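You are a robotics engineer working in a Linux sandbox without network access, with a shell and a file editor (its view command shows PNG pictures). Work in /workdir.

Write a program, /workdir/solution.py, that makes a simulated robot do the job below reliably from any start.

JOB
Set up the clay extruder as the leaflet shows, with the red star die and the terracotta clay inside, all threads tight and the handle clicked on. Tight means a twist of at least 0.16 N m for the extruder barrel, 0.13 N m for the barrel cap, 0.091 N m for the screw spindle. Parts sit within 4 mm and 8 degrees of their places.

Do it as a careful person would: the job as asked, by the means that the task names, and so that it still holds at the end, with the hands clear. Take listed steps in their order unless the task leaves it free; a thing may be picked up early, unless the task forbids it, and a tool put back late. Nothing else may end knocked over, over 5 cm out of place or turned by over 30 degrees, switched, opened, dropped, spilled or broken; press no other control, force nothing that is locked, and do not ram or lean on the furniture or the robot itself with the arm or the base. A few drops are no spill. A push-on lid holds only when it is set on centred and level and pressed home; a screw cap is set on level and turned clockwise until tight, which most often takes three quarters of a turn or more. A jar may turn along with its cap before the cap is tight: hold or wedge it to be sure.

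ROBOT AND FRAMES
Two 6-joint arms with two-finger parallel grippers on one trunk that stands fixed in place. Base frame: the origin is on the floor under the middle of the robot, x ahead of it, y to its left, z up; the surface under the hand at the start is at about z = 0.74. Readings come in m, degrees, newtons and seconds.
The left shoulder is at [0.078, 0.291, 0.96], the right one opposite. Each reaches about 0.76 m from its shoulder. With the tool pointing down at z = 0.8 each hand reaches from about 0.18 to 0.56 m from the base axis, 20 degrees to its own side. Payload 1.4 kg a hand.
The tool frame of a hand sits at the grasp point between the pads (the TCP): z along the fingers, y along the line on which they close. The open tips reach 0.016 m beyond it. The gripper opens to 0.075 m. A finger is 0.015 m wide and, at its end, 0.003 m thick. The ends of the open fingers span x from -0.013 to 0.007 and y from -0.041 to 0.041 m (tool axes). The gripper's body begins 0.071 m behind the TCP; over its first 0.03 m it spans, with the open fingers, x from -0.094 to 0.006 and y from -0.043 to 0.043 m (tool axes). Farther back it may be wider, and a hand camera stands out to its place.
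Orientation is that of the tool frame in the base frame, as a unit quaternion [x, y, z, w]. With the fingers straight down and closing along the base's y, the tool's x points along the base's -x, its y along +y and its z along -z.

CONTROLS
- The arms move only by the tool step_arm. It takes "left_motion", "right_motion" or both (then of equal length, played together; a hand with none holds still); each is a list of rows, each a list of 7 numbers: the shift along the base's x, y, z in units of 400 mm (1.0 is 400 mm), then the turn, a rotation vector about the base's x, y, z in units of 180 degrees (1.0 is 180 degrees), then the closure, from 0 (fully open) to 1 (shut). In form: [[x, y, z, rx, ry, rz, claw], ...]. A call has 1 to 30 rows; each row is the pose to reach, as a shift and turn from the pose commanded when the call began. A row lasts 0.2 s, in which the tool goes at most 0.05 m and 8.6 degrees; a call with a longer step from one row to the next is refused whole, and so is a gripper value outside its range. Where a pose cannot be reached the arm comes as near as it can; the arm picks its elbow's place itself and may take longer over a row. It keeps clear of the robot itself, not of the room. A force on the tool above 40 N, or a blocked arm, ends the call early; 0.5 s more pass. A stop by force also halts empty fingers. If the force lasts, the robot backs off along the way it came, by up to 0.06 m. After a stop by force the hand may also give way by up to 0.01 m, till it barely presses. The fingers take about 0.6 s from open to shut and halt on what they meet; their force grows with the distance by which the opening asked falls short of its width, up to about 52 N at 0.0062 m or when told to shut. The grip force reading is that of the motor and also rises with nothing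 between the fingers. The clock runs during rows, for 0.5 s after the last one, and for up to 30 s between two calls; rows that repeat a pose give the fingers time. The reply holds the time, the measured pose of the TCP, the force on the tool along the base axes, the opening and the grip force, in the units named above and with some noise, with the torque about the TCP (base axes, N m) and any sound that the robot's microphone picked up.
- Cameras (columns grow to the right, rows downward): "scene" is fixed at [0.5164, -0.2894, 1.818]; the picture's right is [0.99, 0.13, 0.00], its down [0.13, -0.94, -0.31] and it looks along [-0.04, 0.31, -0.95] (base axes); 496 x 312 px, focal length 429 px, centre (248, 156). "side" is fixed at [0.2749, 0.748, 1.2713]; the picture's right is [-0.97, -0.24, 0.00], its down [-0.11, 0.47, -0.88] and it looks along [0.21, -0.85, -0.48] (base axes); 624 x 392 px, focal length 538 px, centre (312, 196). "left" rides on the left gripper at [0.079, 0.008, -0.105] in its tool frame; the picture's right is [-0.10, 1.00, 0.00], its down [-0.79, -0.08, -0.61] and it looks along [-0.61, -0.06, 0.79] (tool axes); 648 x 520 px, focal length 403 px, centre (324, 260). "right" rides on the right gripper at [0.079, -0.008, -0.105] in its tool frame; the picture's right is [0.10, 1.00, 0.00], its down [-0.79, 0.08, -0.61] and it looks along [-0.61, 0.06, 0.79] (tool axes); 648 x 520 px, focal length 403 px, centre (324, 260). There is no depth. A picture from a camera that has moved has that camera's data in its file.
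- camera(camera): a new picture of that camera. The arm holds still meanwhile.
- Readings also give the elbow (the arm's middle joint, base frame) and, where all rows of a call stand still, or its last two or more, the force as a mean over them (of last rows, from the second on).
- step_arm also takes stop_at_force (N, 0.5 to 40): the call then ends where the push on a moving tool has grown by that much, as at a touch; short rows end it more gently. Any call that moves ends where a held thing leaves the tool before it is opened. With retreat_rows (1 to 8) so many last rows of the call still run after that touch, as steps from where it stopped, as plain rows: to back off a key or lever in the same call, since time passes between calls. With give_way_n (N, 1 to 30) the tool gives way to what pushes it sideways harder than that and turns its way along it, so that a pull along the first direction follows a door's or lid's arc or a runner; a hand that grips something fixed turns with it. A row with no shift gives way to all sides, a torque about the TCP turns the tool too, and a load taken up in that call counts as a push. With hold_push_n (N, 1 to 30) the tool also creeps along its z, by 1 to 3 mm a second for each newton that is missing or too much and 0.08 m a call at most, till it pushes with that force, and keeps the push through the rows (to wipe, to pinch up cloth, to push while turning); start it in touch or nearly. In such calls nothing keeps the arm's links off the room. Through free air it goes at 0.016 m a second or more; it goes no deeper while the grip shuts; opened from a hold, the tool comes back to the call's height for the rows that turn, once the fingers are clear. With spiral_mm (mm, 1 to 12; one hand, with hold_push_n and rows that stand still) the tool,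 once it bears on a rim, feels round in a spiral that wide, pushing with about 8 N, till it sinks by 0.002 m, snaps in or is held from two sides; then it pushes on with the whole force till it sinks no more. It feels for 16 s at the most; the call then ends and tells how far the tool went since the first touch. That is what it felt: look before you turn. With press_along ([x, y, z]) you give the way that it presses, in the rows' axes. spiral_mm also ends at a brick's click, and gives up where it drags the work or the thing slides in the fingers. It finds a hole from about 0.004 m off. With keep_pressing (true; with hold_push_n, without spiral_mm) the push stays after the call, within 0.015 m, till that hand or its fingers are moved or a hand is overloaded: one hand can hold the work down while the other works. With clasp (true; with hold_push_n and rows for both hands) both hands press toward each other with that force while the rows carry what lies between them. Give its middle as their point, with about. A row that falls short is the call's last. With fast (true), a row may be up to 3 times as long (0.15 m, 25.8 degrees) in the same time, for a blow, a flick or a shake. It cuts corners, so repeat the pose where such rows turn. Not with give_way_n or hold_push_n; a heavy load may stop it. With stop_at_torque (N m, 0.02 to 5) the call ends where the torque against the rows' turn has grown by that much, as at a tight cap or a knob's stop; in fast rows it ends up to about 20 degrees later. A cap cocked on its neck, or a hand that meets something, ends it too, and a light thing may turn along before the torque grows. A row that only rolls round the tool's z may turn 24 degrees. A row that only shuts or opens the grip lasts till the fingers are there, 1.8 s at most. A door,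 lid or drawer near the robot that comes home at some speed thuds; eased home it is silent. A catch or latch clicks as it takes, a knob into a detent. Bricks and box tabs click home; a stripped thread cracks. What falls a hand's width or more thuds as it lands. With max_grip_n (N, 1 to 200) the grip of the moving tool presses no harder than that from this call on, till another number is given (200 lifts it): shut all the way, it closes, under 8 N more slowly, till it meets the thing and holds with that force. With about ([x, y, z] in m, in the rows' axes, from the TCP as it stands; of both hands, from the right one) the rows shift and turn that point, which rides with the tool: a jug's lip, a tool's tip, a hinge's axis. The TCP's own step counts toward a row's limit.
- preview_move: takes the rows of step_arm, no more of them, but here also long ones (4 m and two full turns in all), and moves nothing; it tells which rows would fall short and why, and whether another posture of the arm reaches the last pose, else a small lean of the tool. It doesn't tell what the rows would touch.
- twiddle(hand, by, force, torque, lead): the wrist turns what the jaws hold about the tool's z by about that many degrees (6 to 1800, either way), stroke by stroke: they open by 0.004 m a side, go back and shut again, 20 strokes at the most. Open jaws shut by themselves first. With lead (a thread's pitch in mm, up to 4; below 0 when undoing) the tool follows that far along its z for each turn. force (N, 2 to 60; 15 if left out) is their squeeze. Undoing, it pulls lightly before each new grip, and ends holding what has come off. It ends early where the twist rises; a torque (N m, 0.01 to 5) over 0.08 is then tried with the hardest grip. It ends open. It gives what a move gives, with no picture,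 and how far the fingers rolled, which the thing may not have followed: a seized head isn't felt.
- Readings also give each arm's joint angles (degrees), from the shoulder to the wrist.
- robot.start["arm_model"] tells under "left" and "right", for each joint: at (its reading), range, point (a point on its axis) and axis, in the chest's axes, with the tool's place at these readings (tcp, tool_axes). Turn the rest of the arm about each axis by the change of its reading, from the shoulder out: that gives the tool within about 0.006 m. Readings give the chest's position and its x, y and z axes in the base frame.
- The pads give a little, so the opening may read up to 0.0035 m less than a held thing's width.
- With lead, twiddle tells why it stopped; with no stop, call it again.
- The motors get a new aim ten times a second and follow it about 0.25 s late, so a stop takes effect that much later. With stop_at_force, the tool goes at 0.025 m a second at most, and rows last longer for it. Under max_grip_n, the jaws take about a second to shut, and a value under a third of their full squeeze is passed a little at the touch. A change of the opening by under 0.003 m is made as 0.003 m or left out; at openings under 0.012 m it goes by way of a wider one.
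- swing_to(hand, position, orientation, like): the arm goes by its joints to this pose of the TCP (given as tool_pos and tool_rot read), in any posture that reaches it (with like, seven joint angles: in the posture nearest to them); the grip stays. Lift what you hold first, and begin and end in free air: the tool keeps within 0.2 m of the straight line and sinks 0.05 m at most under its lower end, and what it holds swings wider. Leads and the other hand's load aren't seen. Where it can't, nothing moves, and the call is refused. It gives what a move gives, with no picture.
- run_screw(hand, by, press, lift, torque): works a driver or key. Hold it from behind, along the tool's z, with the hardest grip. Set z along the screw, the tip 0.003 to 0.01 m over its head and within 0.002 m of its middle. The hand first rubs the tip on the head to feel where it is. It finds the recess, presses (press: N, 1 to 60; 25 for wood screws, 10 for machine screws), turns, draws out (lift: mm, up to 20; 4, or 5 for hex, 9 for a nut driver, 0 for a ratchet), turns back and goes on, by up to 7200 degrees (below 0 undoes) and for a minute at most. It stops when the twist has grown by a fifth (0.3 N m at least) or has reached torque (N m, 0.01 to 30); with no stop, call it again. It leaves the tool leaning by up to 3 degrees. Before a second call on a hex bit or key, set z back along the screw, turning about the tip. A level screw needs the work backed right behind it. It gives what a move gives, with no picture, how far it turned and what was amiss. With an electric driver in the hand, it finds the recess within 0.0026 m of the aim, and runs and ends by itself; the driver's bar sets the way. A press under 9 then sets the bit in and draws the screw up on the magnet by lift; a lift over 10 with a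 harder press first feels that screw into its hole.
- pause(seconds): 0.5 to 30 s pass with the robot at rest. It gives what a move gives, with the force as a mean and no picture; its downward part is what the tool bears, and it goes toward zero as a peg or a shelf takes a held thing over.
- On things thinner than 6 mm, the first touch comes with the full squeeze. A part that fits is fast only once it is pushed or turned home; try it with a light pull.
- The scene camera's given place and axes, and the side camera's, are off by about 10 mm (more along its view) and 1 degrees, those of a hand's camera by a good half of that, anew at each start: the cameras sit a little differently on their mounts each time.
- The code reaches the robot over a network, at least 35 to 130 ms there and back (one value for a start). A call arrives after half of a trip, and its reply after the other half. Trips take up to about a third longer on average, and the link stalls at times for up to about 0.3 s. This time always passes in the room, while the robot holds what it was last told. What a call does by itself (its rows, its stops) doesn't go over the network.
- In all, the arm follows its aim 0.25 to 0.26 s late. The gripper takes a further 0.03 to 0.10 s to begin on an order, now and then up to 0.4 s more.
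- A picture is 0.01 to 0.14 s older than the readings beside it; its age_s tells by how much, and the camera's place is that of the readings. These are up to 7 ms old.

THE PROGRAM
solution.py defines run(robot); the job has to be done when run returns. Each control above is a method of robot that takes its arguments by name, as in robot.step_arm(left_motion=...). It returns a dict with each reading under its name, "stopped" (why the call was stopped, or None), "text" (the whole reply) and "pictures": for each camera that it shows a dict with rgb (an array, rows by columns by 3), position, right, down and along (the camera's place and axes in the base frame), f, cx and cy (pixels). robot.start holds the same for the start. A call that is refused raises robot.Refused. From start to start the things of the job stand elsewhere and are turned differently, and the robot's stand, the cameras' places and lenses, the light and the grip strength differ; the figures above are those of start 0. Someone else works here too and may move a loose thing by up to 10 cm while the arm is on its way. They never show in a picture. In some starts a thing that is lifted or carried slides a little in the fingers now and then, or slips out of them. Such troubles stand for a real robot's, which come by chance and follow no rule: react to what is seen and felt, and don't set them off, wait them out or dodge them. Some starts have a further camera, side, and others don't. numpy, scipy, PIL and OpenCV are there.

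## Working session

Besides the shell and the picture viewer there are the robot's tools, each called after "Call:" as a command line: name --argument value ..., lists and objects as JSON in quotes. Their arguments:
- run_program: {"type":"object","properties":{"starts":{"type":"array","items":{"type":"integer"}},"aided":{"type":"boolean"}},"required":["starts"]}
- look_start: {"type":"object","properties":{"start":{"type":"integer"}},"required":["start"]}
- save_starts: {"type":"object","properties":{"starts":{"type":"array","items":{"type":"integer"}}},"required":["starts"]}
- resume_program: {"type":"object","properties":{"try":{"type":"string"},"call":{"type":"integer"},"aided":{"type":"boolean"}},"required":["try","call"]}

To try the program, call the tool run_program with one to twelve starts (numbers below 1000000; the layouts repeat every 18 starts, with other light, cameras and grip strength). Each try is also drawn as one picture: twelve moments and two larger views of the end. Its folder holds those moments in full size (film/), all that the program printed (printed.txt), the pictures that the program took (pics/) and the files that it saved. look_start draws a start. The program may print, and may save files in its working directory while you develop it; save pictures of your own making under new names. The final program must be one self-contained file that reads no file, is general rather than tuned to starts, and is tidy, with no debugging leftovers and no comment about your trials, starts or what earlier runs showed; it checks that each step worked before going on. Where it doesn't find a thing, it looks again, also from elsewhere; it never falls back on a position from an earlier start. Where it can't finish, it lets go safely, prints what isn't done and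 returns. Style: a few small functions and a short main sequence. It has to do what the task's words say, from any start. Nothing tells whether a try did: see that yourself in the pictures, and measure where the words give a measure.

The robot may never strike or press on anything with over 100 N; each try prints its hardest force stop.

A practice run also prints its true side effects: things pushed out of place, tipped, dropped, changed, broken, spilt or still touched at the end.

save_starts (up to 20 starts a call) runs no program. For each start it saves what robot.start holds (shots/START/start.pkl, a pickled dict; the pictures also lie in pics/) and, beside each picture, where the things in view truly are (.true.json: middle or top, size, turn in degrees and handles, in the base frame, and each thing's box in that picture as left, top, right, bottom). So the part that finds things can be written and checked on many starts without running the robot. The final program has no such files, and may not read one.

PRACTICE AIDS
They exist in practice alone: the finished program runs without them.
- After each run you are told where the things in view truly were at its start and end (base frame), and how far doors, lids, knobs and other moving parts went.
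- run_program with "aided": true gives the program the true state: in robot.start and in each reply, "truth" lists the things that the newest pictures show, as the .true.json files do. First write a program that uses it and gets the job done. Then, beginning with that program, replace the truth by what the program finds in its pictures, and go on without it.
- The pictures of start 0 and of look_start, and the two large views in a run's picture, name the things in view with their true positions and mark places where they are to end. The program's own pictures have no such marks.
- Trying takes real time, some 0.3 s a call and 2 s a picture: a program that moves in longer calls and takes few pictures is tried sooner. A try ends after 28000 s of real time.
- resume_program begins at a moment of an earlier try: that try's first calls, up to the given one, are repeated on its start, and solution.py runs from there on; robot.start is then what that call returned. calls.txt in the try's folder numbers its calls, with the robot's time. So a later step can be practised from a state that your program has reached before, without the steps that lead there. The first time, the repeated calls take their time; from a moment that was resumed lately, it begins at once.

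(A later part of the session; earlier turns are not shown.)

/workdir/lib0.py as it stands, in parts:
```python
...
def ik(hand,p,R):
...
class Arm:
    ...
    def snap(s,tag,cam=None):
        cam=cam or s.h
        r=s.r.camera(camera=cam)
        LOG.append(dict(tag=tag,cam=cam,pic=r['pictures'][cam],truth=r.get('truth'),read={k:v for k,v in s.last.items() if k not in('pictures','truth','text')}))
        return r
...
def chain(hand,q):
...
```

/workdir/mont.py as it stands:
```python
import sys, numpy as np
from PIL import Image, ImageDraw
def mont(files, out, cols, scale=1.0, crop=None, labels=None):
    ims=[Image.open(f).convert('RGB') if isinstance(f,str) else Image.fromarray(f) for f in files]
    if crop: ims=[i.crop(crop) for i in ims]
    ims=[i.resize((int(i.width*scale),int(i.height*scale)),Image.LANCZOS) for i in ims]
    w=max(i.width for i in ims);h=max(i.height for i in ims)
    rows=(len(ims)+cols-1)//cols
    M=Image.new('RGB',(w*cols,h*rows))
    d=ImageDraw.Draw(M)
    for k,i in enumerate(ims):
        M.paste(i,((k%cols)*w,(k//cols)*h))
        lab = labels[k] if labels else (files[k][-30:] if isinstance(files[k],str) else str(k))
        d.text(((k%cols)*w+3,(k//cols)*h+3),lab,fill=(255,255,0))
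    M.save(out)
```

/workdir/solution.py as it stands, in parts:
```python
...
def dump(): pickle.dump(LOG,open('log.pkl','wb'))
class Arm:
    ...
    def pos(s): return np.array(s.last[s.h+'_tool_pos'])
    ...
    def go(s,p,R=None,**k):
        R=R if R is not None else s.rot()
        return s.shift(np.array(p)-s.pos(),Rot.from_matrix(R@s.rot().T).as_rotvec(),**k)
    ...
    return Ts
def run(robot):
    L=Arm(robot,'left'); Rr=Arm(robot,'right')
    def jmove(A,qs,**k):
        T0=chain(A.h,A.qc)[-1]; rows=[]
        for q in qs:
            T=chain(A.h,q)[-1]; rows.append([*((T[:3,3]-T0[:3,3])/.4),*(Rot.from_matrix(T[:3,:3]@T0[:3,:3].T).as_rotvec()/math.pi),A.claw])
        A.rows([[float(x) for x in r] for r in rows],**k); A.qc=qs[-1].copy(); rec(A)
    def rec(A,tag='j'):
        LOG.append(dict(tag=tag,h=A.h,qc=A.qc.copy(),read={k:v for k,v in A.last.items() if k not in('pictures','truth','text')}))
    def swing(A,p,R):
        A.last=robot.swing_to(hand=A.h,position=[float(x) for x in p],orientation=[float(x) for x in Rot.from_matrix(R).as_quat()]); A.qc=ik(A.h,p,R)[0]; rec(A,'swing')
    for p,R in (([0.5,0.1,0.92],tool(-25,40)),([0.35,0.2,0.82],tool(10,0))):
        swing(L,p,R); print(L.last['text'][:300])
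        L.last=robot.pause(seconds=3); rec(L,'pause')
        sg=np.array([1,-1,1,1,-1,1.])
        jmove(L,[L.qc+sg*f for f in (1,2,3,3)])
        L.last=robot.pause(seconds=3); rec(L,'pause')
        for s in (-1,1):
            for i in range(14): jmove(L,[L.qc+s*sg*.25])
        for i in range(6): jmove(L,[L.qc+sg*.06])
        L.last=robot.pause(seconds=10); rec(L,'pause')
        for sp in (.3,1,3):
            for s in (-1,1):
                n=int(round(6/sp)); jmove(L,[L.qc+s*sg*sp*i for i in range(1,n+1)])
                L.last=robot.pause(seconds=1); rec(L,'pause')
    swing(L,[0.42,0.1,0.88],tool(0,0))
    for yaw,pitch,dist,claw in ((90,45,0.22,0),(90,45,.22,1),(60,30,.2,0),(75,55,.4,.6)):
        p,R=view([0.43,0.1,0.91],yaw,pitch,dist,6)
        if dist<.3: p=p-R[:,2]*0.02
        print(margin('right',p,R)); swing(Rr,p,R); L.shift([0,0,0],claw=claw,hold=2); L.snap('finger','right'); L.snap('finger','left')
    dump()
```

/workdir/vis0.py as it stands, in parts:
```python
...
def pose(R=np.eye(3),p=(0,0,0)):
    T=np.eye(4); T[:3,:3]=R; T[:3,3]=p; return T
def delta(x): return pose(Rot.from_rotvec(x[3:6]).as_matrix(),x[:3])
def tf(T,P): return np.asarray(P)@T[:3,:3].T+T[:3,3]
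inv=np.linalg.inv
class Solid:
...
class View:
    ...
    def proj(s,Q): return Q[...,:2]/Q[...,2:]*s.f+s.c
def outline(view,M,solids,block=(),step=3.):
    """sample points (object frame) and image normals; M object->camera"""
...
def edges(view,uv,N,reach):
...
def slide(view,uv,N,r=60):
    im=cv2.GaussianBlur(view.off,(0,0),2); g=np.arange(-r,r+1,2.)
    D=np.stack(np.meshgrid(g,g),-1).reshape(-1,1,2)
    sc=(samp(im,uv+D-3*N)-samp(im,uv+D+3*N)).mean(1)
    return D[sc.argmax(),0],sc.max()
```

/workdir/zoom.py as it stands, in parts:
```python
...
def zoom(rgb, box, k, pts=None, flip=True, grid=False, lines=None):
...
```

Call:
run_program --starts '[9]'

```text
start 9: the program crashed; ended at 146 s after 112 calls; force stops 0; side effects: none; picture: runs/005_start9/film.png
truly, at the start (base frame, m): star die middle [0.456, -0.044, 0.746], turned -68.0 degrees; terracotta clay roll middle [0.459, 0.288, 0.765], turned 24.0 degrees; brass piston middle [0.54, -0.111, 0.751], turned -128.0 degrees; extruder barrel middle [0.633, 0.314, 0.759], turned -30.0 degrees; barrel cap middle [0.438, 0.068, 0.751], turned -115.0 degrees; screw spindle middle [0.687, 0.167, 0.753], turned 103.0 degrees; tee handle middle [0.387, -0.087, 0.752], turned 127.0 degrees; strap die middle [0.525, 0.34, 0.746], turned -70.0 degrees; square die middle [0.525, 0.28, 0.746], turned -70.0 degrees; spindle block middle [0.6, -0.025, 0.755], turned -90.0 degrees; extruder stand middle [0.562, 0.1, 0.773], turned -90.0 degrees
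truly, at the end (base frame, m): star die middle [0.456, -0.044, 0.746], turned -68.0 degrees; terracotta clay roll middle [0.459, 0.288, 0.765], turned 24.0 degrees; brass piston middle [0.54, -0.111, 0.751], turned -128.0 degrees; extruder barrel middle [0.633, 0.314, 0.759], turned -30.0 degrees; barrel cap middle [0.438, 0.068, 0.751], turned -115.0 degrees; screw spindle middle [0.687, 0.167, 0.753], turned 103.0 degrees; tee handle middle [0.387, -0.087, 0.752], turned 127.0 degrees; extruder stand middle [0.562, 0.1, 0.773], turned -90.0 degrees; square die middle [0.525, 0.28, 0.746], turned -70.0 degrees; spindle block middle [0.6, -0.025, 0.755], turned -90.0 degrees; strap die middle [0.525, 0.34, 0.746], turned -70.0 degrees; extruder leaflet middle [0.861, 0.209, 0.873], turned -100.0 degrees
t: 1.5
left_tool_pos: [0.4855, 0.1016, 0.9174]
left_tool_rot: [0.223, 0.92, -0.068, 0.315]
left_force: [-8.7, 2.5, -0.2]
left_moment: [0.12, 0.08, -0.05]
left_finger_gap: 0.0751
left_gripper_force: 0.1
left_joint angles: [25.0, 21.3, 0.0, 98.9, 22.2, 89.5, -2.1]
left_elbow: [0.1652, 0.2511, 1.2059]

t: 71.5
left_tool_pos: [0.361, 0.1999, 0.8206]
left_tool_rot: [-0.06, 0.998, -0.012, 0.022]
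left_force: [-0.2, 1.2, 0.9]
left_moment: [-0.12, -0.1, -0.04]
left_finger_gap: 0.0751
left_gripper_force: 0.0
left_joint angles: [15.2, 25.4, 0.0, 111.0, 40.8, 89.6, 22.1]
left_elbow: [0.1887, 0.265, 1.198]

42.883969945311016
42.883969945311016
31.959681362636772
Traceback (most recent call last):
  File "solution.py", line 107, in run
    print(margin('right',p,R)); swing(Rr,p,R); L.shift([0,0,0],claw=claw,hold=2); L.snap('finger','right'); L.snap('finger','left')
                                ~~~~~^^^^^^^^
  File "solution.py", line 88, in swing
    A.last=robot.swing_to(hand=A.h,position=[float(x) for x in p],orientation=[float(x) for x in Rot.from_matrix(R).as_quat()]); A.qc=ik(A.h,p,R)[0]; rec(A,'swing')
           ~~~~~~~~~~~~~~^^^^^^^^^^^^^^^^^^^^^^^^^^^^^^^^^^^^^^^^^^^^^^^^^^^^^^^^^^^^^^^^^^^^^^^^^^^^^^^^^^^^^^^^^^^^^^^^^^^^^^
Refused: it found no way there; nothing moved
```

```bash
cd /workdir; python3 - <<'E'
s=open('solution.py').read()
s=s.replace("def run(robot):","def run(robot):\n    try: run2(robot)\n    finally: dump()\ndef run2(robot):")
s=s.replace("swing(Rr,p,R); L.shift","Rr.go(p,R); print(Rr.pos()-p, Rr.last['text'][:80]); L.shift").replace("print(L.last['text'][:300])","pass")
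s=s.replace("((90,45,0.22,0),(90,45,.22,1),(60,30,.2,0),(75,55,.4,.6))","((90,45,0.22,0),(90,45,.22,1),(20,30,.25,0),(75,55,.4,.6))")
open('solution.py','w').write(s)
E
```

```text
(no output)
```

Call:
run_program --starts '[9]' --aided true

```text
start 9: the program ran to its end; ended at 157 s after 119 calls; force stops 0; side effects: none; picture: runs/006_start9/film.png
truly, at the start (base frame, m): star die middle [0.456, -0.044, 0.746], turned -68.0 degrees; terracotta clay roll middle [0.459, 0.288, 0.765], turned 24.0 degrees; brass piston middle [0.54, -0.111, 0.751], turned -128.0 degrees; extruder barrel middle [0.633, 0.314, 0.759], turned -30.0 degrees; barrel cap middle [0.438, 0.068, 0.751], turned -115.0 degrees; screw spindle middle [0.687, 0.167, 0.753], turned 103.0 degrees; tee handle middle [0.387, -0.087, 0.752], turned 127.0 degrees; strap die middle [0.525, 0.34, 0.746], turned -70.0 degrees; square die middle [0.525, 0.28, 0.746], turned -70.0 degrees; spindle block middle [0.6, -0.025, 0.755], turned -90.0 degrees; extruder stand middle [0.562, 0.1, 0.773], turned -90.0 degrees
truly, at the end (base frame, m): star die middle [0.456, -0.044, 0.746], turned -68.0 degrees; terracotta clay roll middle [0.459, 0.288, 0.765], turned 24.0 degrees; brass piston middle [0.54, -0.111, 0.751], turned -128.0 degrees; extruder barrel middle [0.633, 0.314, 0.759], turned -30.0 degrees; barrel cap middle [0.438, 0.068, 0.751], turned -115.0 degrees; screw spindle middle [0.687, 0.167, 0.753], turned 103.0 degrees; tee handle middle [0.387, -0.087, 0.752], turned 127.0 degrees; extruder stand middle [0.562, 0.1, 0.773], turned -90.0 degrees; square die middle [0.525, 0.28, 0.746], turned -70.0 degrees; spindle block middle [0.6, -0.025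, 0.755], turned -90.0 degrees; strap die middle [0.525, 0.34, 0.746], turned -70.0 degrees; stamper channel middle [0.53, -0.491, 0.762], turned -86.0 degrees; letter e block middle [0.605, -0.46, 0.754], turned -90.0 degrees; extruder leaflet middle [0.861, 0.209, 0.873], turned -100.0 degrees
42.883969945311016
[-0.0048     -0.00325482 -0.0007419 ] t: 144.6
left_tool_pos: [0.4195, 0.098, 0.8848]
left_tool_rot: [-0.006, 1.0, -0.
42.883969945311016
[0.0021     0.00264518 0.0026581 ] t: 146.6
left_tool_pos: [0.4196, 0.098, 0.8848]
left_tool_rot: [-0.006, 1.0, -0.
29.866090865261377
[ 0.00852286 -0.00352113  0.00050611] t: 151.1
left_tool_pos: [0.4193, 0.0994, 0.8846]
left_tool_rot: [-0.003, 1.0, -0
38.63491795975896
[ 0.00575637 -0.00185851 -0.00121004] t: 154.9
left_tool_pos: [0.4195, 0.0994, 0.8846]
left_tool_rot: [-0.002, 1.0, -0
```

```bash
cd /workdir; cat > t_fr.py <<'E'
import pickle,numpy as np,sys
from lib0 import *
np.set_printoptions(precision=2,suppress=True,linewidth=200)
L=pickle.load(open(sys.argv[1]+'/log.pkl','rb'))
ax=np.array([[0,0,-1],[0,1,0],[0,1,0],[0,1,0],[0,0,1],[-1,0,0]],float)
E=[];T=[]
for i,l in enumerate(L):
    if 'qc' not in l or l['h']!='left': continue
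    r=l['read']; q=np.delete(r['left_joint angles'],2)
    q2=ik('left',r['left_tool_pos'],Rot.from_quat(r['left_tool_rot']).as_matrix())[0]
    Ts=chain('left',q); p=Ts[-1][:3,3]
    tau=np.array([(Ts[j][:3,:3]@ax[j])@(np.cross(p-Ts[j][:3,3],r['left_force'])+r['left_moment']) for j in range(6)])
    E.append(l['qc']-q);T.append(tau)
    if i<56 and not (22<i<30): print(i,l['tag'][:2],'cmd',l['qc']-L[0]['qc'],'lag',l['qc']-q,'tau',tau)
E=np.radians(E);T=np.array(T)
for j in range(6): 
    for sl in (slice(0,53),slice(53,None)): k=np.polyfit(E[sl,j],T[sl,j],1); print(j,k,np.std(T[sl,j]-np.polyval(k,E[sl,j])).round(3),np.degrees([E[sl,j].min(),E[sl,j].max()]),end=' | ')
    print()
E
python3 t_fr.py runs/006_start9; python3 -c "
from mont import *
import pickle
L=pickle.load(open('runs/006_start9/log.pkl','rb'))
mont([l['pic']['rgb'][::-1,::-1] for l in L if l['tag']=='finger' and l['cam']=='right']+[l['pic']['rgb'][::-1,::-1] for l in L if l['tag']=='finger' and l['cam']=='left'][1::2],'v/a.png',3)
"
```

```text
0 sw cmd [0. 0. 0. 0. 0. 0.] lag [-0.66  1.13 -1.06 -2.46  0.08  1.6 ] tau [ 0.71  0.59  2.77  2.09 -0.2  -0.01]
1 pa cmd [0. 0. 0. 0. 0. 0.] lag [-0.36  1.13 -0.86 -1.46  0.08  0.6 ] tau [ 0.    0.79  2.92  2.12  0.03 -0.05]
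2 j cmd [ 3. -3.  3.  3. -3.  3.] lag [ 0.24 -1.67  0.64  1.24 -0.82  0.5 ] tau [-0.15 -0.52 -2.84 -2.15  0.18 -0.07]
3 pa cmd [ 3. -3.  3.  3. -3.  3.] lag [ 0.24 -1.57  0.54  1.24 -0.82  0.4 ] tau [-0.1  -0.21 -2.63 -2.07  0.15 -0.09]
4 j cmd [ 2.75 -2.75  2.75  2.75 -2.75  2.75] lag [ 0.09 -1.32  0.29  0.99 -0.57  0.15] tau [-0.38 -0.4  -2.26 -1.71  0.2  -0.08]
5 j cmd [ 2.5 -2.5  2.5  2.5 -2.5  2.5] lag [-0.06 -1.07  0.04  0.74 -0.32 -0.  ] tau [ 0.14  0.56 -0.83 -0.89  0.01 -0.  ]
6 j cmd [ 2.25 -2.25  2.25  2.25 -2.25  2.25] lag [-0.21 -0.82 -0.21  0.49 -0.17 -0.25] tau [ 0.11  0.46 -0.5  -0.61 -0.01  0.02]
7 j cmd [ 2. -2.  2.  2. -2.  2.] lag [-0.36 -0.57 -0.46  0.24  0.08 -0.5 ] tau [ 0.58  1.1   1.1   0.43 -0.19  0.12]
8 j cmd [ 1.75 -1.75  1.75  1.75 -1.75  1.75] lag [-0.21 -0.42 -0.71 -0.01  0.33 -0.35] tau [ 0.04  1.41  2.06  1.08 -0.03  0.05]
9 j cmd [ 1.5 -1.5  1.5  1.5 -1.5  1.5] lag [-0.26 -0.17 -0.96 -0.16  0.48 -0.5 ] tau [ 0.37  0.71  0.64  0.26 -0.19  0.1 ]
10 j cmd [ 1.25 -1.25  1.25  1.25 -1.25  1.25] lag [-0.31  0.08 -1.21 -0.41  0.73 -0.75] tau [ 0.5   1.36  2.47  1.48 -0.25  0.09]
11 j cmd [ 1. -1.  1.  1. -1.  1.] lag [-0.56  0.33 -1.36 -0.66  0.78 -0.8 ] tau [ 0.62  1.34  2.67  1.66 -0.31  0.08]
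12 j cmd [ 0.75 -0.75  0.75  0.75 -0.75  0.75] lag [-0.41  0.58 -0.91 -0.91  1.03 -0.75] tau [ 0.72  0.96  2.47  1.67 -0.36  0.12]
13 j cmd [ 0.5 -0.5  0.5  0.5 -0.5  0.5] lag [-0.46  0.83 -1.06 -1.06  0.98 -0.5 ] tau [ 0.21  1.35  3.13  2.04 -0.17  0.1 ]
14 j cmd [ 0.25 -0.25  0.25  0.25 -0.25  0.25] lag [-0.31  0.98 -1.21 -1.01  0.93 -0.65] tau [ 0.39  1.09  2.63  1.77 -0.24  0.11]
15 j cmd [0. 0. 0. 0. 0. 0.] lag [-0.46  1.23 -1.16 -1.16  0.78 -0.6 ] tau [ 0.87  1.26  3.26  2.22 -0.41  0.15]
16 j cmd [-0.25  0.25 -0.25 -0.25  0.25 -0.25] lag [-0.31  1.08 -0.81 -1.41  0.93 -0.55] tau [ 0.34  0.76  3.02  2.21 -0.21  0.12]
17 j cmd [-0.5  0.5 -0.5 -0.5  0.5 -0.5] lag [-0.46  1.23 -0.96 -1.26  0.88 -0.5 ] tau [ 0.5   0.42  2.36  1.8  -0.26  0.09]
18 j cmd [-0.25  0.25 -0.25 -0.25  0.25 -0.25] lag [-0.21  1.08 -0.71 -0.71  0.53 -0.25] tau [ 0.15  0.12  1.21  1.01 -0.14  0.04]
19 j cmd [0. 0. 0. 0. 0. 0.] lag [-0.06  0.83 -0.46 -0.46  0.28 -0.  ] tau [-0.19  0.32  1.09  0.79  0.01 -0.08]
20 j cmd [ 0.25 -0.25  0.25  0.25 -0.25  0.25] lag [ 0.09  0.58 -0.21 -0.21  0.13  0.25] tau [-0.09 -0.06  0.63  0.54  0.    0.01]
21 j cmd [ 0.5 -0.5  0.5  0.5 -0.5  0.5] lag [ 0.24  0.33  0.04  0.04 -0.02  0.4 ] tau [-0.2  -0.16  0.08  0.12  0.08 -0.13]
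22 j cmd [ 0.75 -0.75  0.75  0.75 -0.75  0.75] lag [ 0.49  0.08  0.29  0.19 -0.27  0.45] tau [-0.09 -0.82 -1.51 -0.9   0.1  -0.1 ]
30 j cmd [ 2.75 -2.75  2.75  2.75 -2.75  2.75] lag [ 0.39 -1.72  0.79  0.99 -0.97  0.45] tau [-0.67 -0.37 -2.18 -1.68  0.34 -0.12]
31 j cmd [ 3. -3.  3.  3. -3.  3.] lag [ 0.44 -1.67  0.64  1.24 -0.52  0.6 ] tau [-0.82 -0.17 -2.13 -1.69  0.38 -0.12]
32 j cmd [ 3.06 -3.06  3.06  3.06 -3.06  3.06] lag [ 0.4  -1.73  0.7   1.2  -0.68  0.56] tau [-0.82 -0.23 -2.32 -1.84  0.4  -0.16]
33 j cmd [ 3.12 -3.12  3.12  3.12 -3.12  3.12] lag [ 0.36 -1.59  0.46  1.26 -0.74  0.52] tau [-0.73 -0.87 -3.02 -2.13  0.35 -0.16]
34 j cmd [ 3.18 -3.18  3.18  3.18 -3.18  3.18] lag [ 0.42 -1.65  0.52  0.82 -0.7   0.58] tau [-0.32  0.38 -0.95 -0.97  0.24 -0.09]
35 j cmd [ 3.24 -3.24  3.24  3.24 -3.24  3.24] lag [ 0.28 -1.71  0.58  0.78 -0.76  0.64] tau [-0.13  0.11 -1.32 -1.14  0.15 -0.1 ]
36 j cmd [ 3.3 -3.3  3.3  3.3 -3.3  3.3] lag [ 0.24 -1.67  0.64  0.84 -0.92  0.6 ] tau [-0.49  0.1  -1.64 -1.42  0.26 -0.1 ]
37 j cmd [ 3.36 -3.36  3.36  3.36 -3.36  3.36] lag [ 0.3  -1.73  0.7   0.9  -0.88  0.66] tau [-0.6  -0.01 -1.66 -1.39  0.32 -0.16]
38 pa cmd [ 3.36 -3.36  3.36  3.36 -3.36  3.36] lag [ 0.2  -1.63  0.6   0.8  -0.68  0.66] tau [ 0.11  0.3  -1.29 -1.2   0.06 -0.02]
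39 j cmd [-2.64  2.64 -2.64 -2.64  2.64 -2.64] lag [-0.4   1.27 -0.9  -1.6   1.02 -0.64] tau [ 0.36  1.36  3.28  2.2  -0.25  0.07]
40 pa cmd [-2.64  2.64 -2.64 -2.64  2.64 -2.64] lag [-0.4   1.17 -0.9  -1.6   1.02 -0.44] tau [ 0.36  0.73  2.92  2.14 -0.2   0.08]
41 j cmd [ 3.36 -3.36  3.36  3.36 -3.36  3.36] lag [ 0.2  -1.73  1.    1.   -0.88  0.76] tau [-0.12 -0.41 -2.77 -2.14  0.16 -0.08]
42 pa cmd [ 3.36 -3.36  3.36  3.36 -3.36  3.36] lag [ 0.2  -1.73  0.9   1.   -0.88  0.66] tau [-0.75 -0.33 -2.43 -1.9   0.38 -0.14]
43 j cmd [-2.64  2.64 -2.64 -2.64  2.64 -2.64] lag [-0.3   1.57 -1.8  -1.1   1.02 -0.84] tau [ 0.38  0.7   2.97  2.15 -0.21  0.11]
44 pa cmd [-2.64  2.64 -2.64 -2.64  2.64 -2.64] lag [-0.3   1.37 -1.5  -1.1   0.92 -0.54] tau [ 0.06  1.18  3.42  2.37 -0.12  0.05]
45 j cmd [ 3.36 -3.36  3.36  3.36 -3.36  3.36] lag [ 0.2  -1.13  0.3   1.4  -0.98  0.76] tau [-0.5  -0.13 -2.28 -1.84  0.32 -0.1 ]
46 pa cmd [ 3.36 -3.36  3.36  3.36 -3.36  3.36] lag [ 0.2  -1.13  0.2   1.3  -0.88  0.56] tau [-0.25 -0.12 -2.01 -1.62  0.21 -0.07]
47 j cmd [-2.64  2.64 -2.64 -2.64  2.64 -2.64] lag [-0.4   1.77 -1.5  -1.6   1.02 -1.44] tau [-0.24  0.92  2.68  1.87 -0.02  0.07]
48 pa cmd [-2.64  2.64 -2.64 -2.64  2.64 -2.64] lag [-0.3   1.67 -1.4  -1.4   0.62 -0.84] tau [ 0.3   1.29  3.04  2.04 -0.21  0.16]
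49 j cmd [ 3.36 -3.36  3.36  3.36 -3.36  3.36] lag [ 0.   -1.63  1.    1.   -0.98  1.16] tau [ 0.13 -0.32 -2.39 -1.92  0.1  -0.08]
50 pa cmd [ 3.36 -3.36  3.36  3.36 -3.36  3.36] lag [-0.1  -1.43  0.8   1.   -0.68  0.56] tau [-0.21 -0.64 -2.64 -1.93  0.21 -0.1 ]
51 sw cmd [-8.86  3.27 13.28 23.45  0.42 25.99] lag [0.29 0.4  0.12 2.48 0.5  3.39] tau [-0.23 -0.11  0.02  0.    0.06 -0.09]
52 pa cmd [-8.86  3.27 13.28 23.45  0.42 25.99] lag [0.29 0.4  0.02 0.58 0.5  0.69] tau [-0.2   0.13  0.4   0.22  0.11 -0.12]
53 j cmd [-5.86  0.27 16.28 26.45 -2.58 28.99] lag [ 0.39 -1.5   0.82  0.78 -0.8   0.79] tau [-0.55 -0.79 -2.56 -1.77  0.39  0.01]
54 pa cmd [-5.86  0.27 16.28 26.45 -2.58 28.99] lag [ 0.39 -1.5   0.72  0.78 -0.7   0.69] tau [-0.42 -0.32 -1.83 -1.44  0.3   0.04]
55 j cmd [-6.11  0.52 16.03 26.2  -2.33 28.74] lag [ 0.14 -1.25  0.47  0.53 -0.45  0.44] tau [-0.02  0.17 -0.86 -0.94  0.16  0.01]
0 [-56.24  -0.02] 0.249 [-0.66  0.54] | 0 [-56.91  -0.  ] 0.208 [-0.51  0.65] | 
1 [20.64  0.35] 0.534 [-1.73  1.77] | 1 [26.11  0.25] 0.311 [-1.66  1.57] | 
2 [-150.12   -0.38] 0.703 [-1.8  1. ] | 2 [-133.39   -0.1 ] 0.447 [-1.42  1.12] | 
3 [-77.29   0.09] 0.655 [-2.46  2.48] | 3 [-79.14   0.11] 1.104 [-1.07  2.4 ] | 
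4 [-14.11   0.01] 0.11 [-1.02  1.03] | 4 [-18.29   0.03] 0.111 [-1.36  1.04] | 
5 [-5.15 -0.  ] 0.064 [-1.44  3.39] | 5 [ 1.11 -0.01] 0.052 [-0.96  1.05] | 
```

View /workdir/v/a.png

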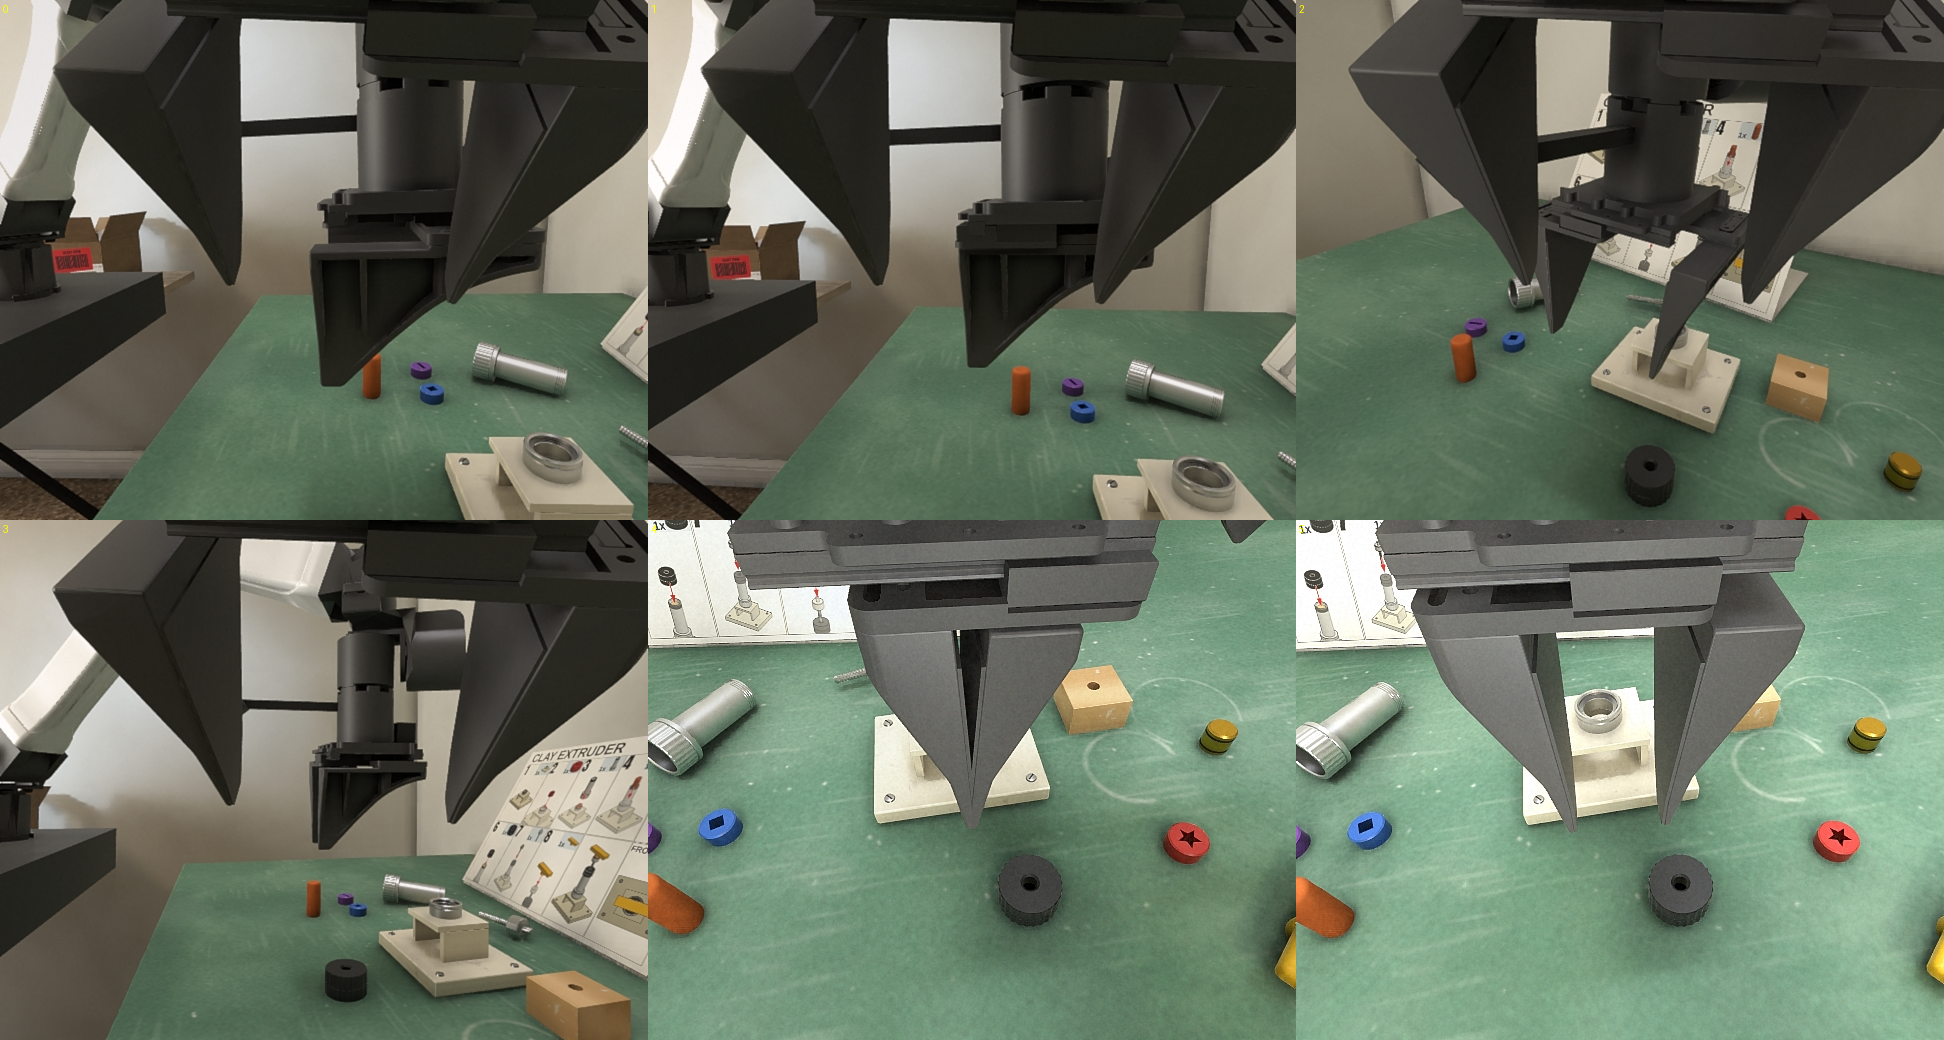

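```bash
cd /workdir; python3 -c "
from mont import *; from zoom import *
L=[l for l in pickle.load(open('runs/006_start9/log.pkl','rb')) if l['tag']=='finger']
g=lambda x:(255*(x/255.)**.6).astype(np.uint8)
a=zoom(g(L[1]['pic']['rgb']),(400,190,600,430),3,grid=True); b=zoom(g(L[1]['pic']['rgb']),(90,190,290,430),3,grid=True); c=zoom(g(L[2]['pic']['rgb']),(150,130,350,370),3,grid=True)
mont([a,b,c],'v/a.png',3)
for l in L[1:3]: print(l['cam'],l['read']['left_tool_pos'],l['read']['left_tool_rot'],{k:v for k,v in l['pic'].items() if k!='rgb'})
"
```

```text
left [0.4196, 0.098, 0.8848] [-0.006, 1.0, -0.01, 0.005] {'position': array([0.3393, 0.1072, 0.9885]), 'right': array([ 0.0876,  0.9959, -0.0196]), 'down': array([ 0.7806, -0.0563,  0.6225]), 'along': array([ 0.6188, -0.0698, -0.7824]), 'f': 403.1, 'cx': 324.0, 'cy': 260.0, 'age_s': 0.021}
right [0.4193, 0.098, 0.8849] [-0.005, 1.0, -0.009, 0.005] {'position': array([ 0.4428, -0.1245,  0.9759]), 'right': array([-0.9917, -0.0907, -0.0913]), 'down': array([-0.1007,  0.1049,  0.9894]), 'along': array([-0.0802,  0.9903, -0.1132]), 'f': 403.1, 'cx': 324.0, 'cy': 260.0, 'age_s': 0.029}
```

View /workdir/v/a.png

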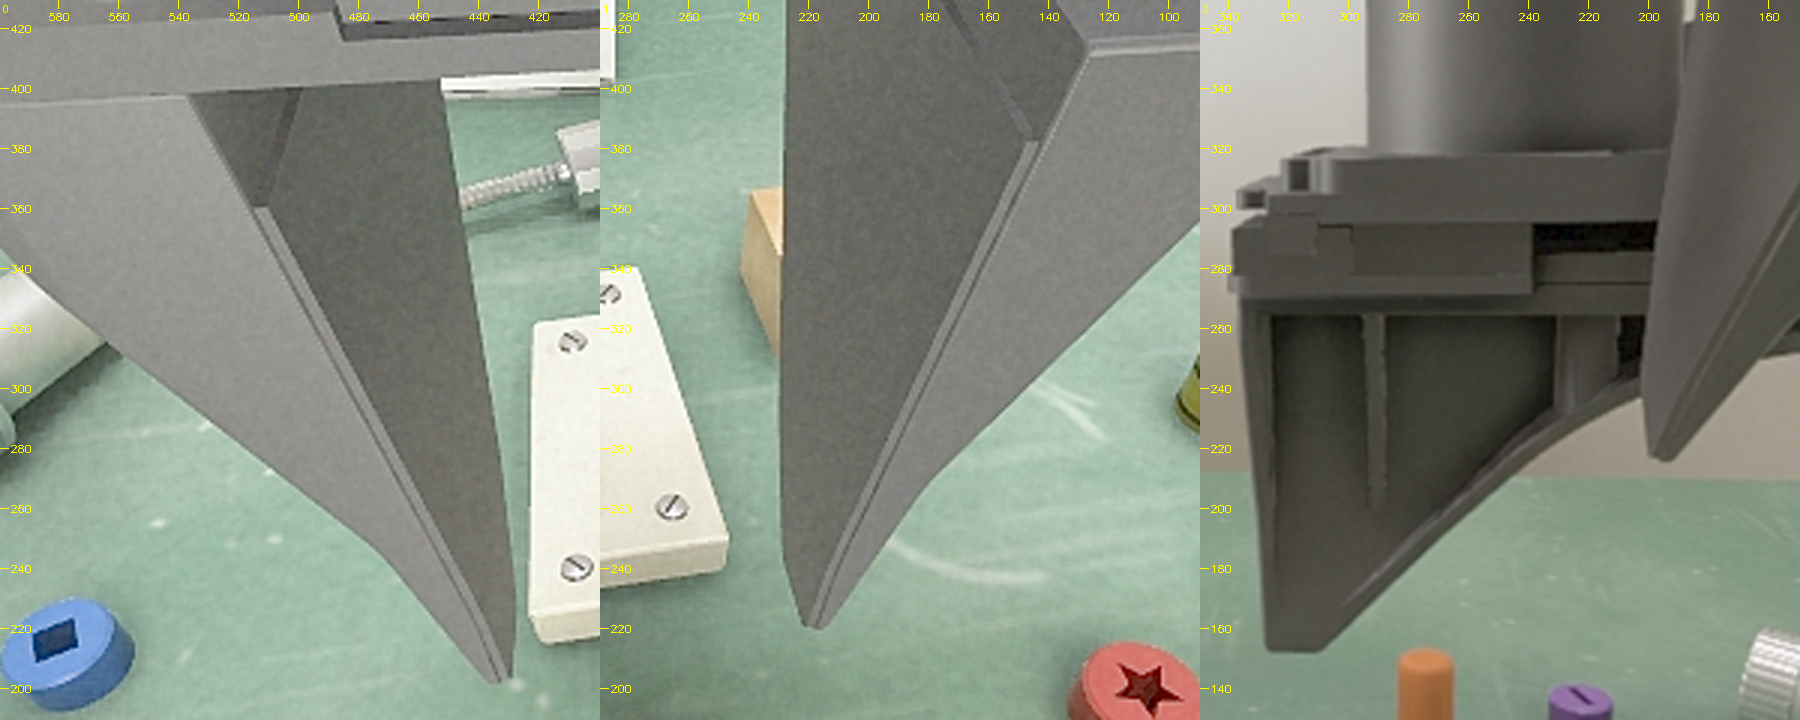

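```bash
cd /workdir; cat > t_fing.py <<'E'
from vis0 import *; from zoom import zoom; from mont import mont; import pickle,sys
np.set_printoptions(precision=2,suppress=True,linewidth=200)
names='xa0,t0,z1,xa1,t1,xa2,t2,y2,xb2,y0'.split(',')
def fingers(g,gap=75):
    xa0,t0,z1,xa1,t1,xa2,t2,y2,xb2,y0=g; z2=-30; f=(16-z1)/(16-z2)
    lev=[(16,xa0,6.5,y0,t0),(z1,xa1,6.5+(xb2-6.5)*f,y0+(y2-y0)*f,t1),(z2,xa2,xb2,y2,t2)]
    out=[]
    for s in(-1,1):
        for k in (0,1):
            out.append(Solid([(x,s*(gap/2+y),z) for z,xa,xb,yi,t in lev[k:k+2] for x,y in((xa,yi),(xb,yi),(xb,yi+t),(xa,yi+1.5))]))
    return out
def mount(h):
    s=1 if h=='left' else -1
    al=np.array([-.609,-.0603*s,.791]); r=np.array([-.0985*s,.995,0]); al/=np.linalg.norm(al); r-=al*(r@al); r/=np.linalg.norm(r)
    return pose(np.array([r,np.cross(al,r),al]).T,(.0792,.0079*s,-.1049))
g=np.array([-4,2.5,0,-18,6,-45,19,2,6.5,0])
V=[];Ms=[];Cs=[]
for st in range(18):
    s=pickle.load(open(f'shots/{st}/start.pkl','rb'))
    for h in('left','right'):
        v=View(s['pictures'][h]); V.append(v); Cs.append(inv(pose(Rot.from_quat(s[h+'_tool_rot']).as_matrix(),s[h+'_tool_pos']))@v.T)
print(np.round(np.mean(Cs[::2],0),4)); print(np.round(mount('left'),4)); 
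np.set_printoptions(precision=4); print(np.mean(Cs[::2],0),np.mean(Cs[1::2],0)); np.set_printoptions(precision=2)
Cs=[np.mean(Cs[i%2::2],0) for i in range(36)]
for C in Cs: U,_,Vt=np.linalg.svd(C[:3,:3]); C[:3,:3]=U@Vt
sig=np.array([.004]*3+[.008]*3)
def fit(v,C,S,x=None):
    def pts(M,step=3):
        P,N,I=outline(v,M,S,step=step); k=P[:,2]>-.027; k&=np.abs(P[:,2]-g[2]/1e3)>.001; return P[k],N[k],I[k]
    if x is None:
        P,N,I=pts(inv(C),6); best=(-9,)
        for dz in np.arange(-15,16,3)*1e-3:
            M=inv(C@delta([0,0,dz,0,0,0])); D,sc=slide(v,v.proj(tf(M,P)),N,40)
            if sc>best[0]: best=(sc,np.array([-D[0]/v.f*.125,-D[1]/v.f*.125,dz,0,0,0]))
        x=best[1]
    for reach in (6,4,3,2,1.5,1):
        M=inv(C@delta(x)); P,N,I=pts(M); uv=v.proj(tf(M,P)); d,w=edges(v,uv,N,reach); q=uv+d[:,None]*N
        f=lambda x: np.r_[((v.proj(tf(inv(C@delta(x)),P))-q)*N).sum(1)*w, x/sig*.5]
        x=least_squares(f,x,loss='cauchy',f_scale=reach/3,x_scale=sig,max_nfev=8).x
    return x,P,N,I,q,w
xs=[None]*36
for it in range(6):
    S=fingers(g); D=[fit(v,C,S,None if it<3 else x) for v,C,x in zip(V,Cs,xs)]; xs=[d[0] for d in D]
    def resid(S,v,C,d,x):
        _,P,N,I,q,w=d; r=np.zeros(len(w))
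        for i in range(4): r[I==i]=(v.proj(tf(inv(C@delta(x)),S[i].V))@N[I==i].T).max(0)
        return np.r_[(r-(q*N).sum(1))*w,x/sig*.5]
    for gn in range(1):
        S=fingers(g); Sg=[fingers(g+.05*e) for e in np.eye(len(g))]
        H=np.diag([3,3,3,3,3,3,3,3,3,1e5]).astype(float); b=np.zeros(len(g)); allr=[]
        for v,C,d,x in zip(V,Cs,D,xs):
            r=resid(S,v,C,d,x); W=1/np.sqrt(1+(r/.7)**2); allr.append(r[:-6][d[5]>.5])
            Jg=np.array([(resid(Sg[k],v,C,d,x)-r)/.05 for k in range(len(g))]).T*W[:,None]
            Jx=np.array([(resid(S,v,C,d,x+1e-5*e)-r)/1e-5 for e in np.eye(6)]).T*W[:,None]
            A=Jg-Jx@np.linalg.pinv(Jx)@Jg; H+=A.T@A; b+=A.T@(r*W)
        g=g-np.linalg.solve(H,b)
    X=np.array(xs)*[1e3,1e3,1e3,57.3,57.3,57.3]
    print(dict(zip(names,np.round(g,2).tolist())),np.median(np.abs(np.concatenate(allr))).round(3),np.mean([(d[5]>.5).mean() for d in D]).round(2),X.mean(0),X.std(0))
print(X[[0,1,4,5,18,19]])
ims=[]
for k in (0,1,4,5,18,19):
    v=V[k]; x,P,N,I,q,w=fit(v,Cs[k],fingers(g)); ims.append(zoom(v.rgb,(70,180,590,400),1.8,[(v.proj(tf(inv(Cs[k]@delta(x)),P)),(255,0,0))]))
mont(ims,'v/a.png',2)
E
time python3 t_fing.py
```

```text
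[[-0.1  -0.79 -0.61  0.08]
 [ 1.   -0.08 -0.06  0.01]
 [ 0.   -0.61  0.79 -0.1 ]
 [ 0.    0.    0.    1.  ]]
[[-0.1  -0.79 -0.61  0.08]
 [ 1.   -0.08 -0.06  0.01]
 [ 0.   -0.61  0.79 -0.1 ]
 [ 0.    0.    0.    1.  ]]
[[-0.0976 -0.787  -0.6091  0.0792]
 [ 0.9952 -0.077  -0.0601  0.0079]
 [ 0.0004 -0.6121  0.7908 -0.1049]
 [ 0.      0.      0.      1.    ]] [[ 0.0971 -0.7869 -0.6094  0.0792]
 [ 0.9953  0.0768  0.0594 -0.0075]
 [ 0.0001 -0.6123  0.7906 -0.1046]
 [ 0.      0.      0.      1.    ]]
{'xa0': -4.24, 't0': 2.56, 'z1': -0.08, 'xa1': -18.33, 't1': 6.02, 'xa2': -45.8, 't2': 18.49, 'y2': 2.17, 'xb2': 6.38, 'y0': -0.0} 0.42 0.82 [ 0.69 -7.22  0.72 -2.17 -0.   -0.11] [7.15 3.93 6.26 1.06 2.46 0.66]
{'xa0': -4.3, 't0': 2.72, 'z1': -0.15, 'xa1': -18.48, 't1': 5.99, 'xa2': -46.17, 't2': 18.13, 'y2': 2.37, 'xb2': 6.44, 'y0': -0.0} 0.404 0.84 [ 1.07 -6.72  0.62 -1.99 -0.13 -0.03] [6.7  3.62 6.31 1.4  2.19 0.6 ]
{'xa0': -4.32, 't0': 2.89, 'z1': -0.37, 'xa1': -18.88, 't1': 6.01, 'xa2': -46.77, 't2': 17.86, 'y2': 2.61, 'xb2': 6.27, 'y0': -0.0} 0.397 0.86 [ 1.12 -8.03  0.45 -2.6  -0.15 -0.04] [5.9  5.02 6.52 1.93 1.67 0.52]
{'xa0': -4.56, 't0': 3.03, 'z1': -0.29, 'xa1': -19.01, 't1': 5.93, 'xa2': -46.92, 't2': 17.66, 'y2': 2.88, 'xb2': 6.11, 'y0': -0.0} 0.435 0.9 [ 0.62 -8.84  0.45 -3.11  0.02 -0.04] [7.77 4.52 6.41 1.93 2.41 0.57]
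{'xa0': -4.77, 't0': 3.13, 'z1': -0.29, 'xa1': -19.42, 't1': 5.89, 'xa2': -47.33, 't2': 17.49, 'y2': 3.19, 'xb2': 5.77, 'y0': 0.0} 0.527 0.95 [  0.32 -11.43   0.53  -4.45   0.14  -0.06] [7.29 4.39 6.27 1.3  2.2  0.54]
{'xa0': -5.23, 't0': 3.28, 'z1': -0.03, 'xa1': -19.63, 't1': 5.7, 'xa2': -47.67, 't2': 17.39, 'y2': 3.42, 'xb2': 5.44, 'y0': 0.0} 0.491 0.97 [ -0.18 -11.7    0.46  -4.62   0.33  -0.04] [6.77 4.21 6.29 0.62 1.9  0.52]
[[ -3.22 -16.35   1.5   -4.19   0.13  -0.5 ]
 [ -0.74 -13.51  -1.75  -4.16  -0.06   0.26]
 [  2.49 -14.13  -7.15  -5.2    0.25  -0.1 ]
 [  0.86 -11.84  -9.22  -4.98  -0.32   0.03]
 [ -0.79 -12.54  -5.6   -5.27   0.03   0.14]
 [  6.09 -17.94  -1.41  -5.43  -0.15  -0.25]]
real	0m56.266s
user	0m53.372s
sys	0m8.250s
```

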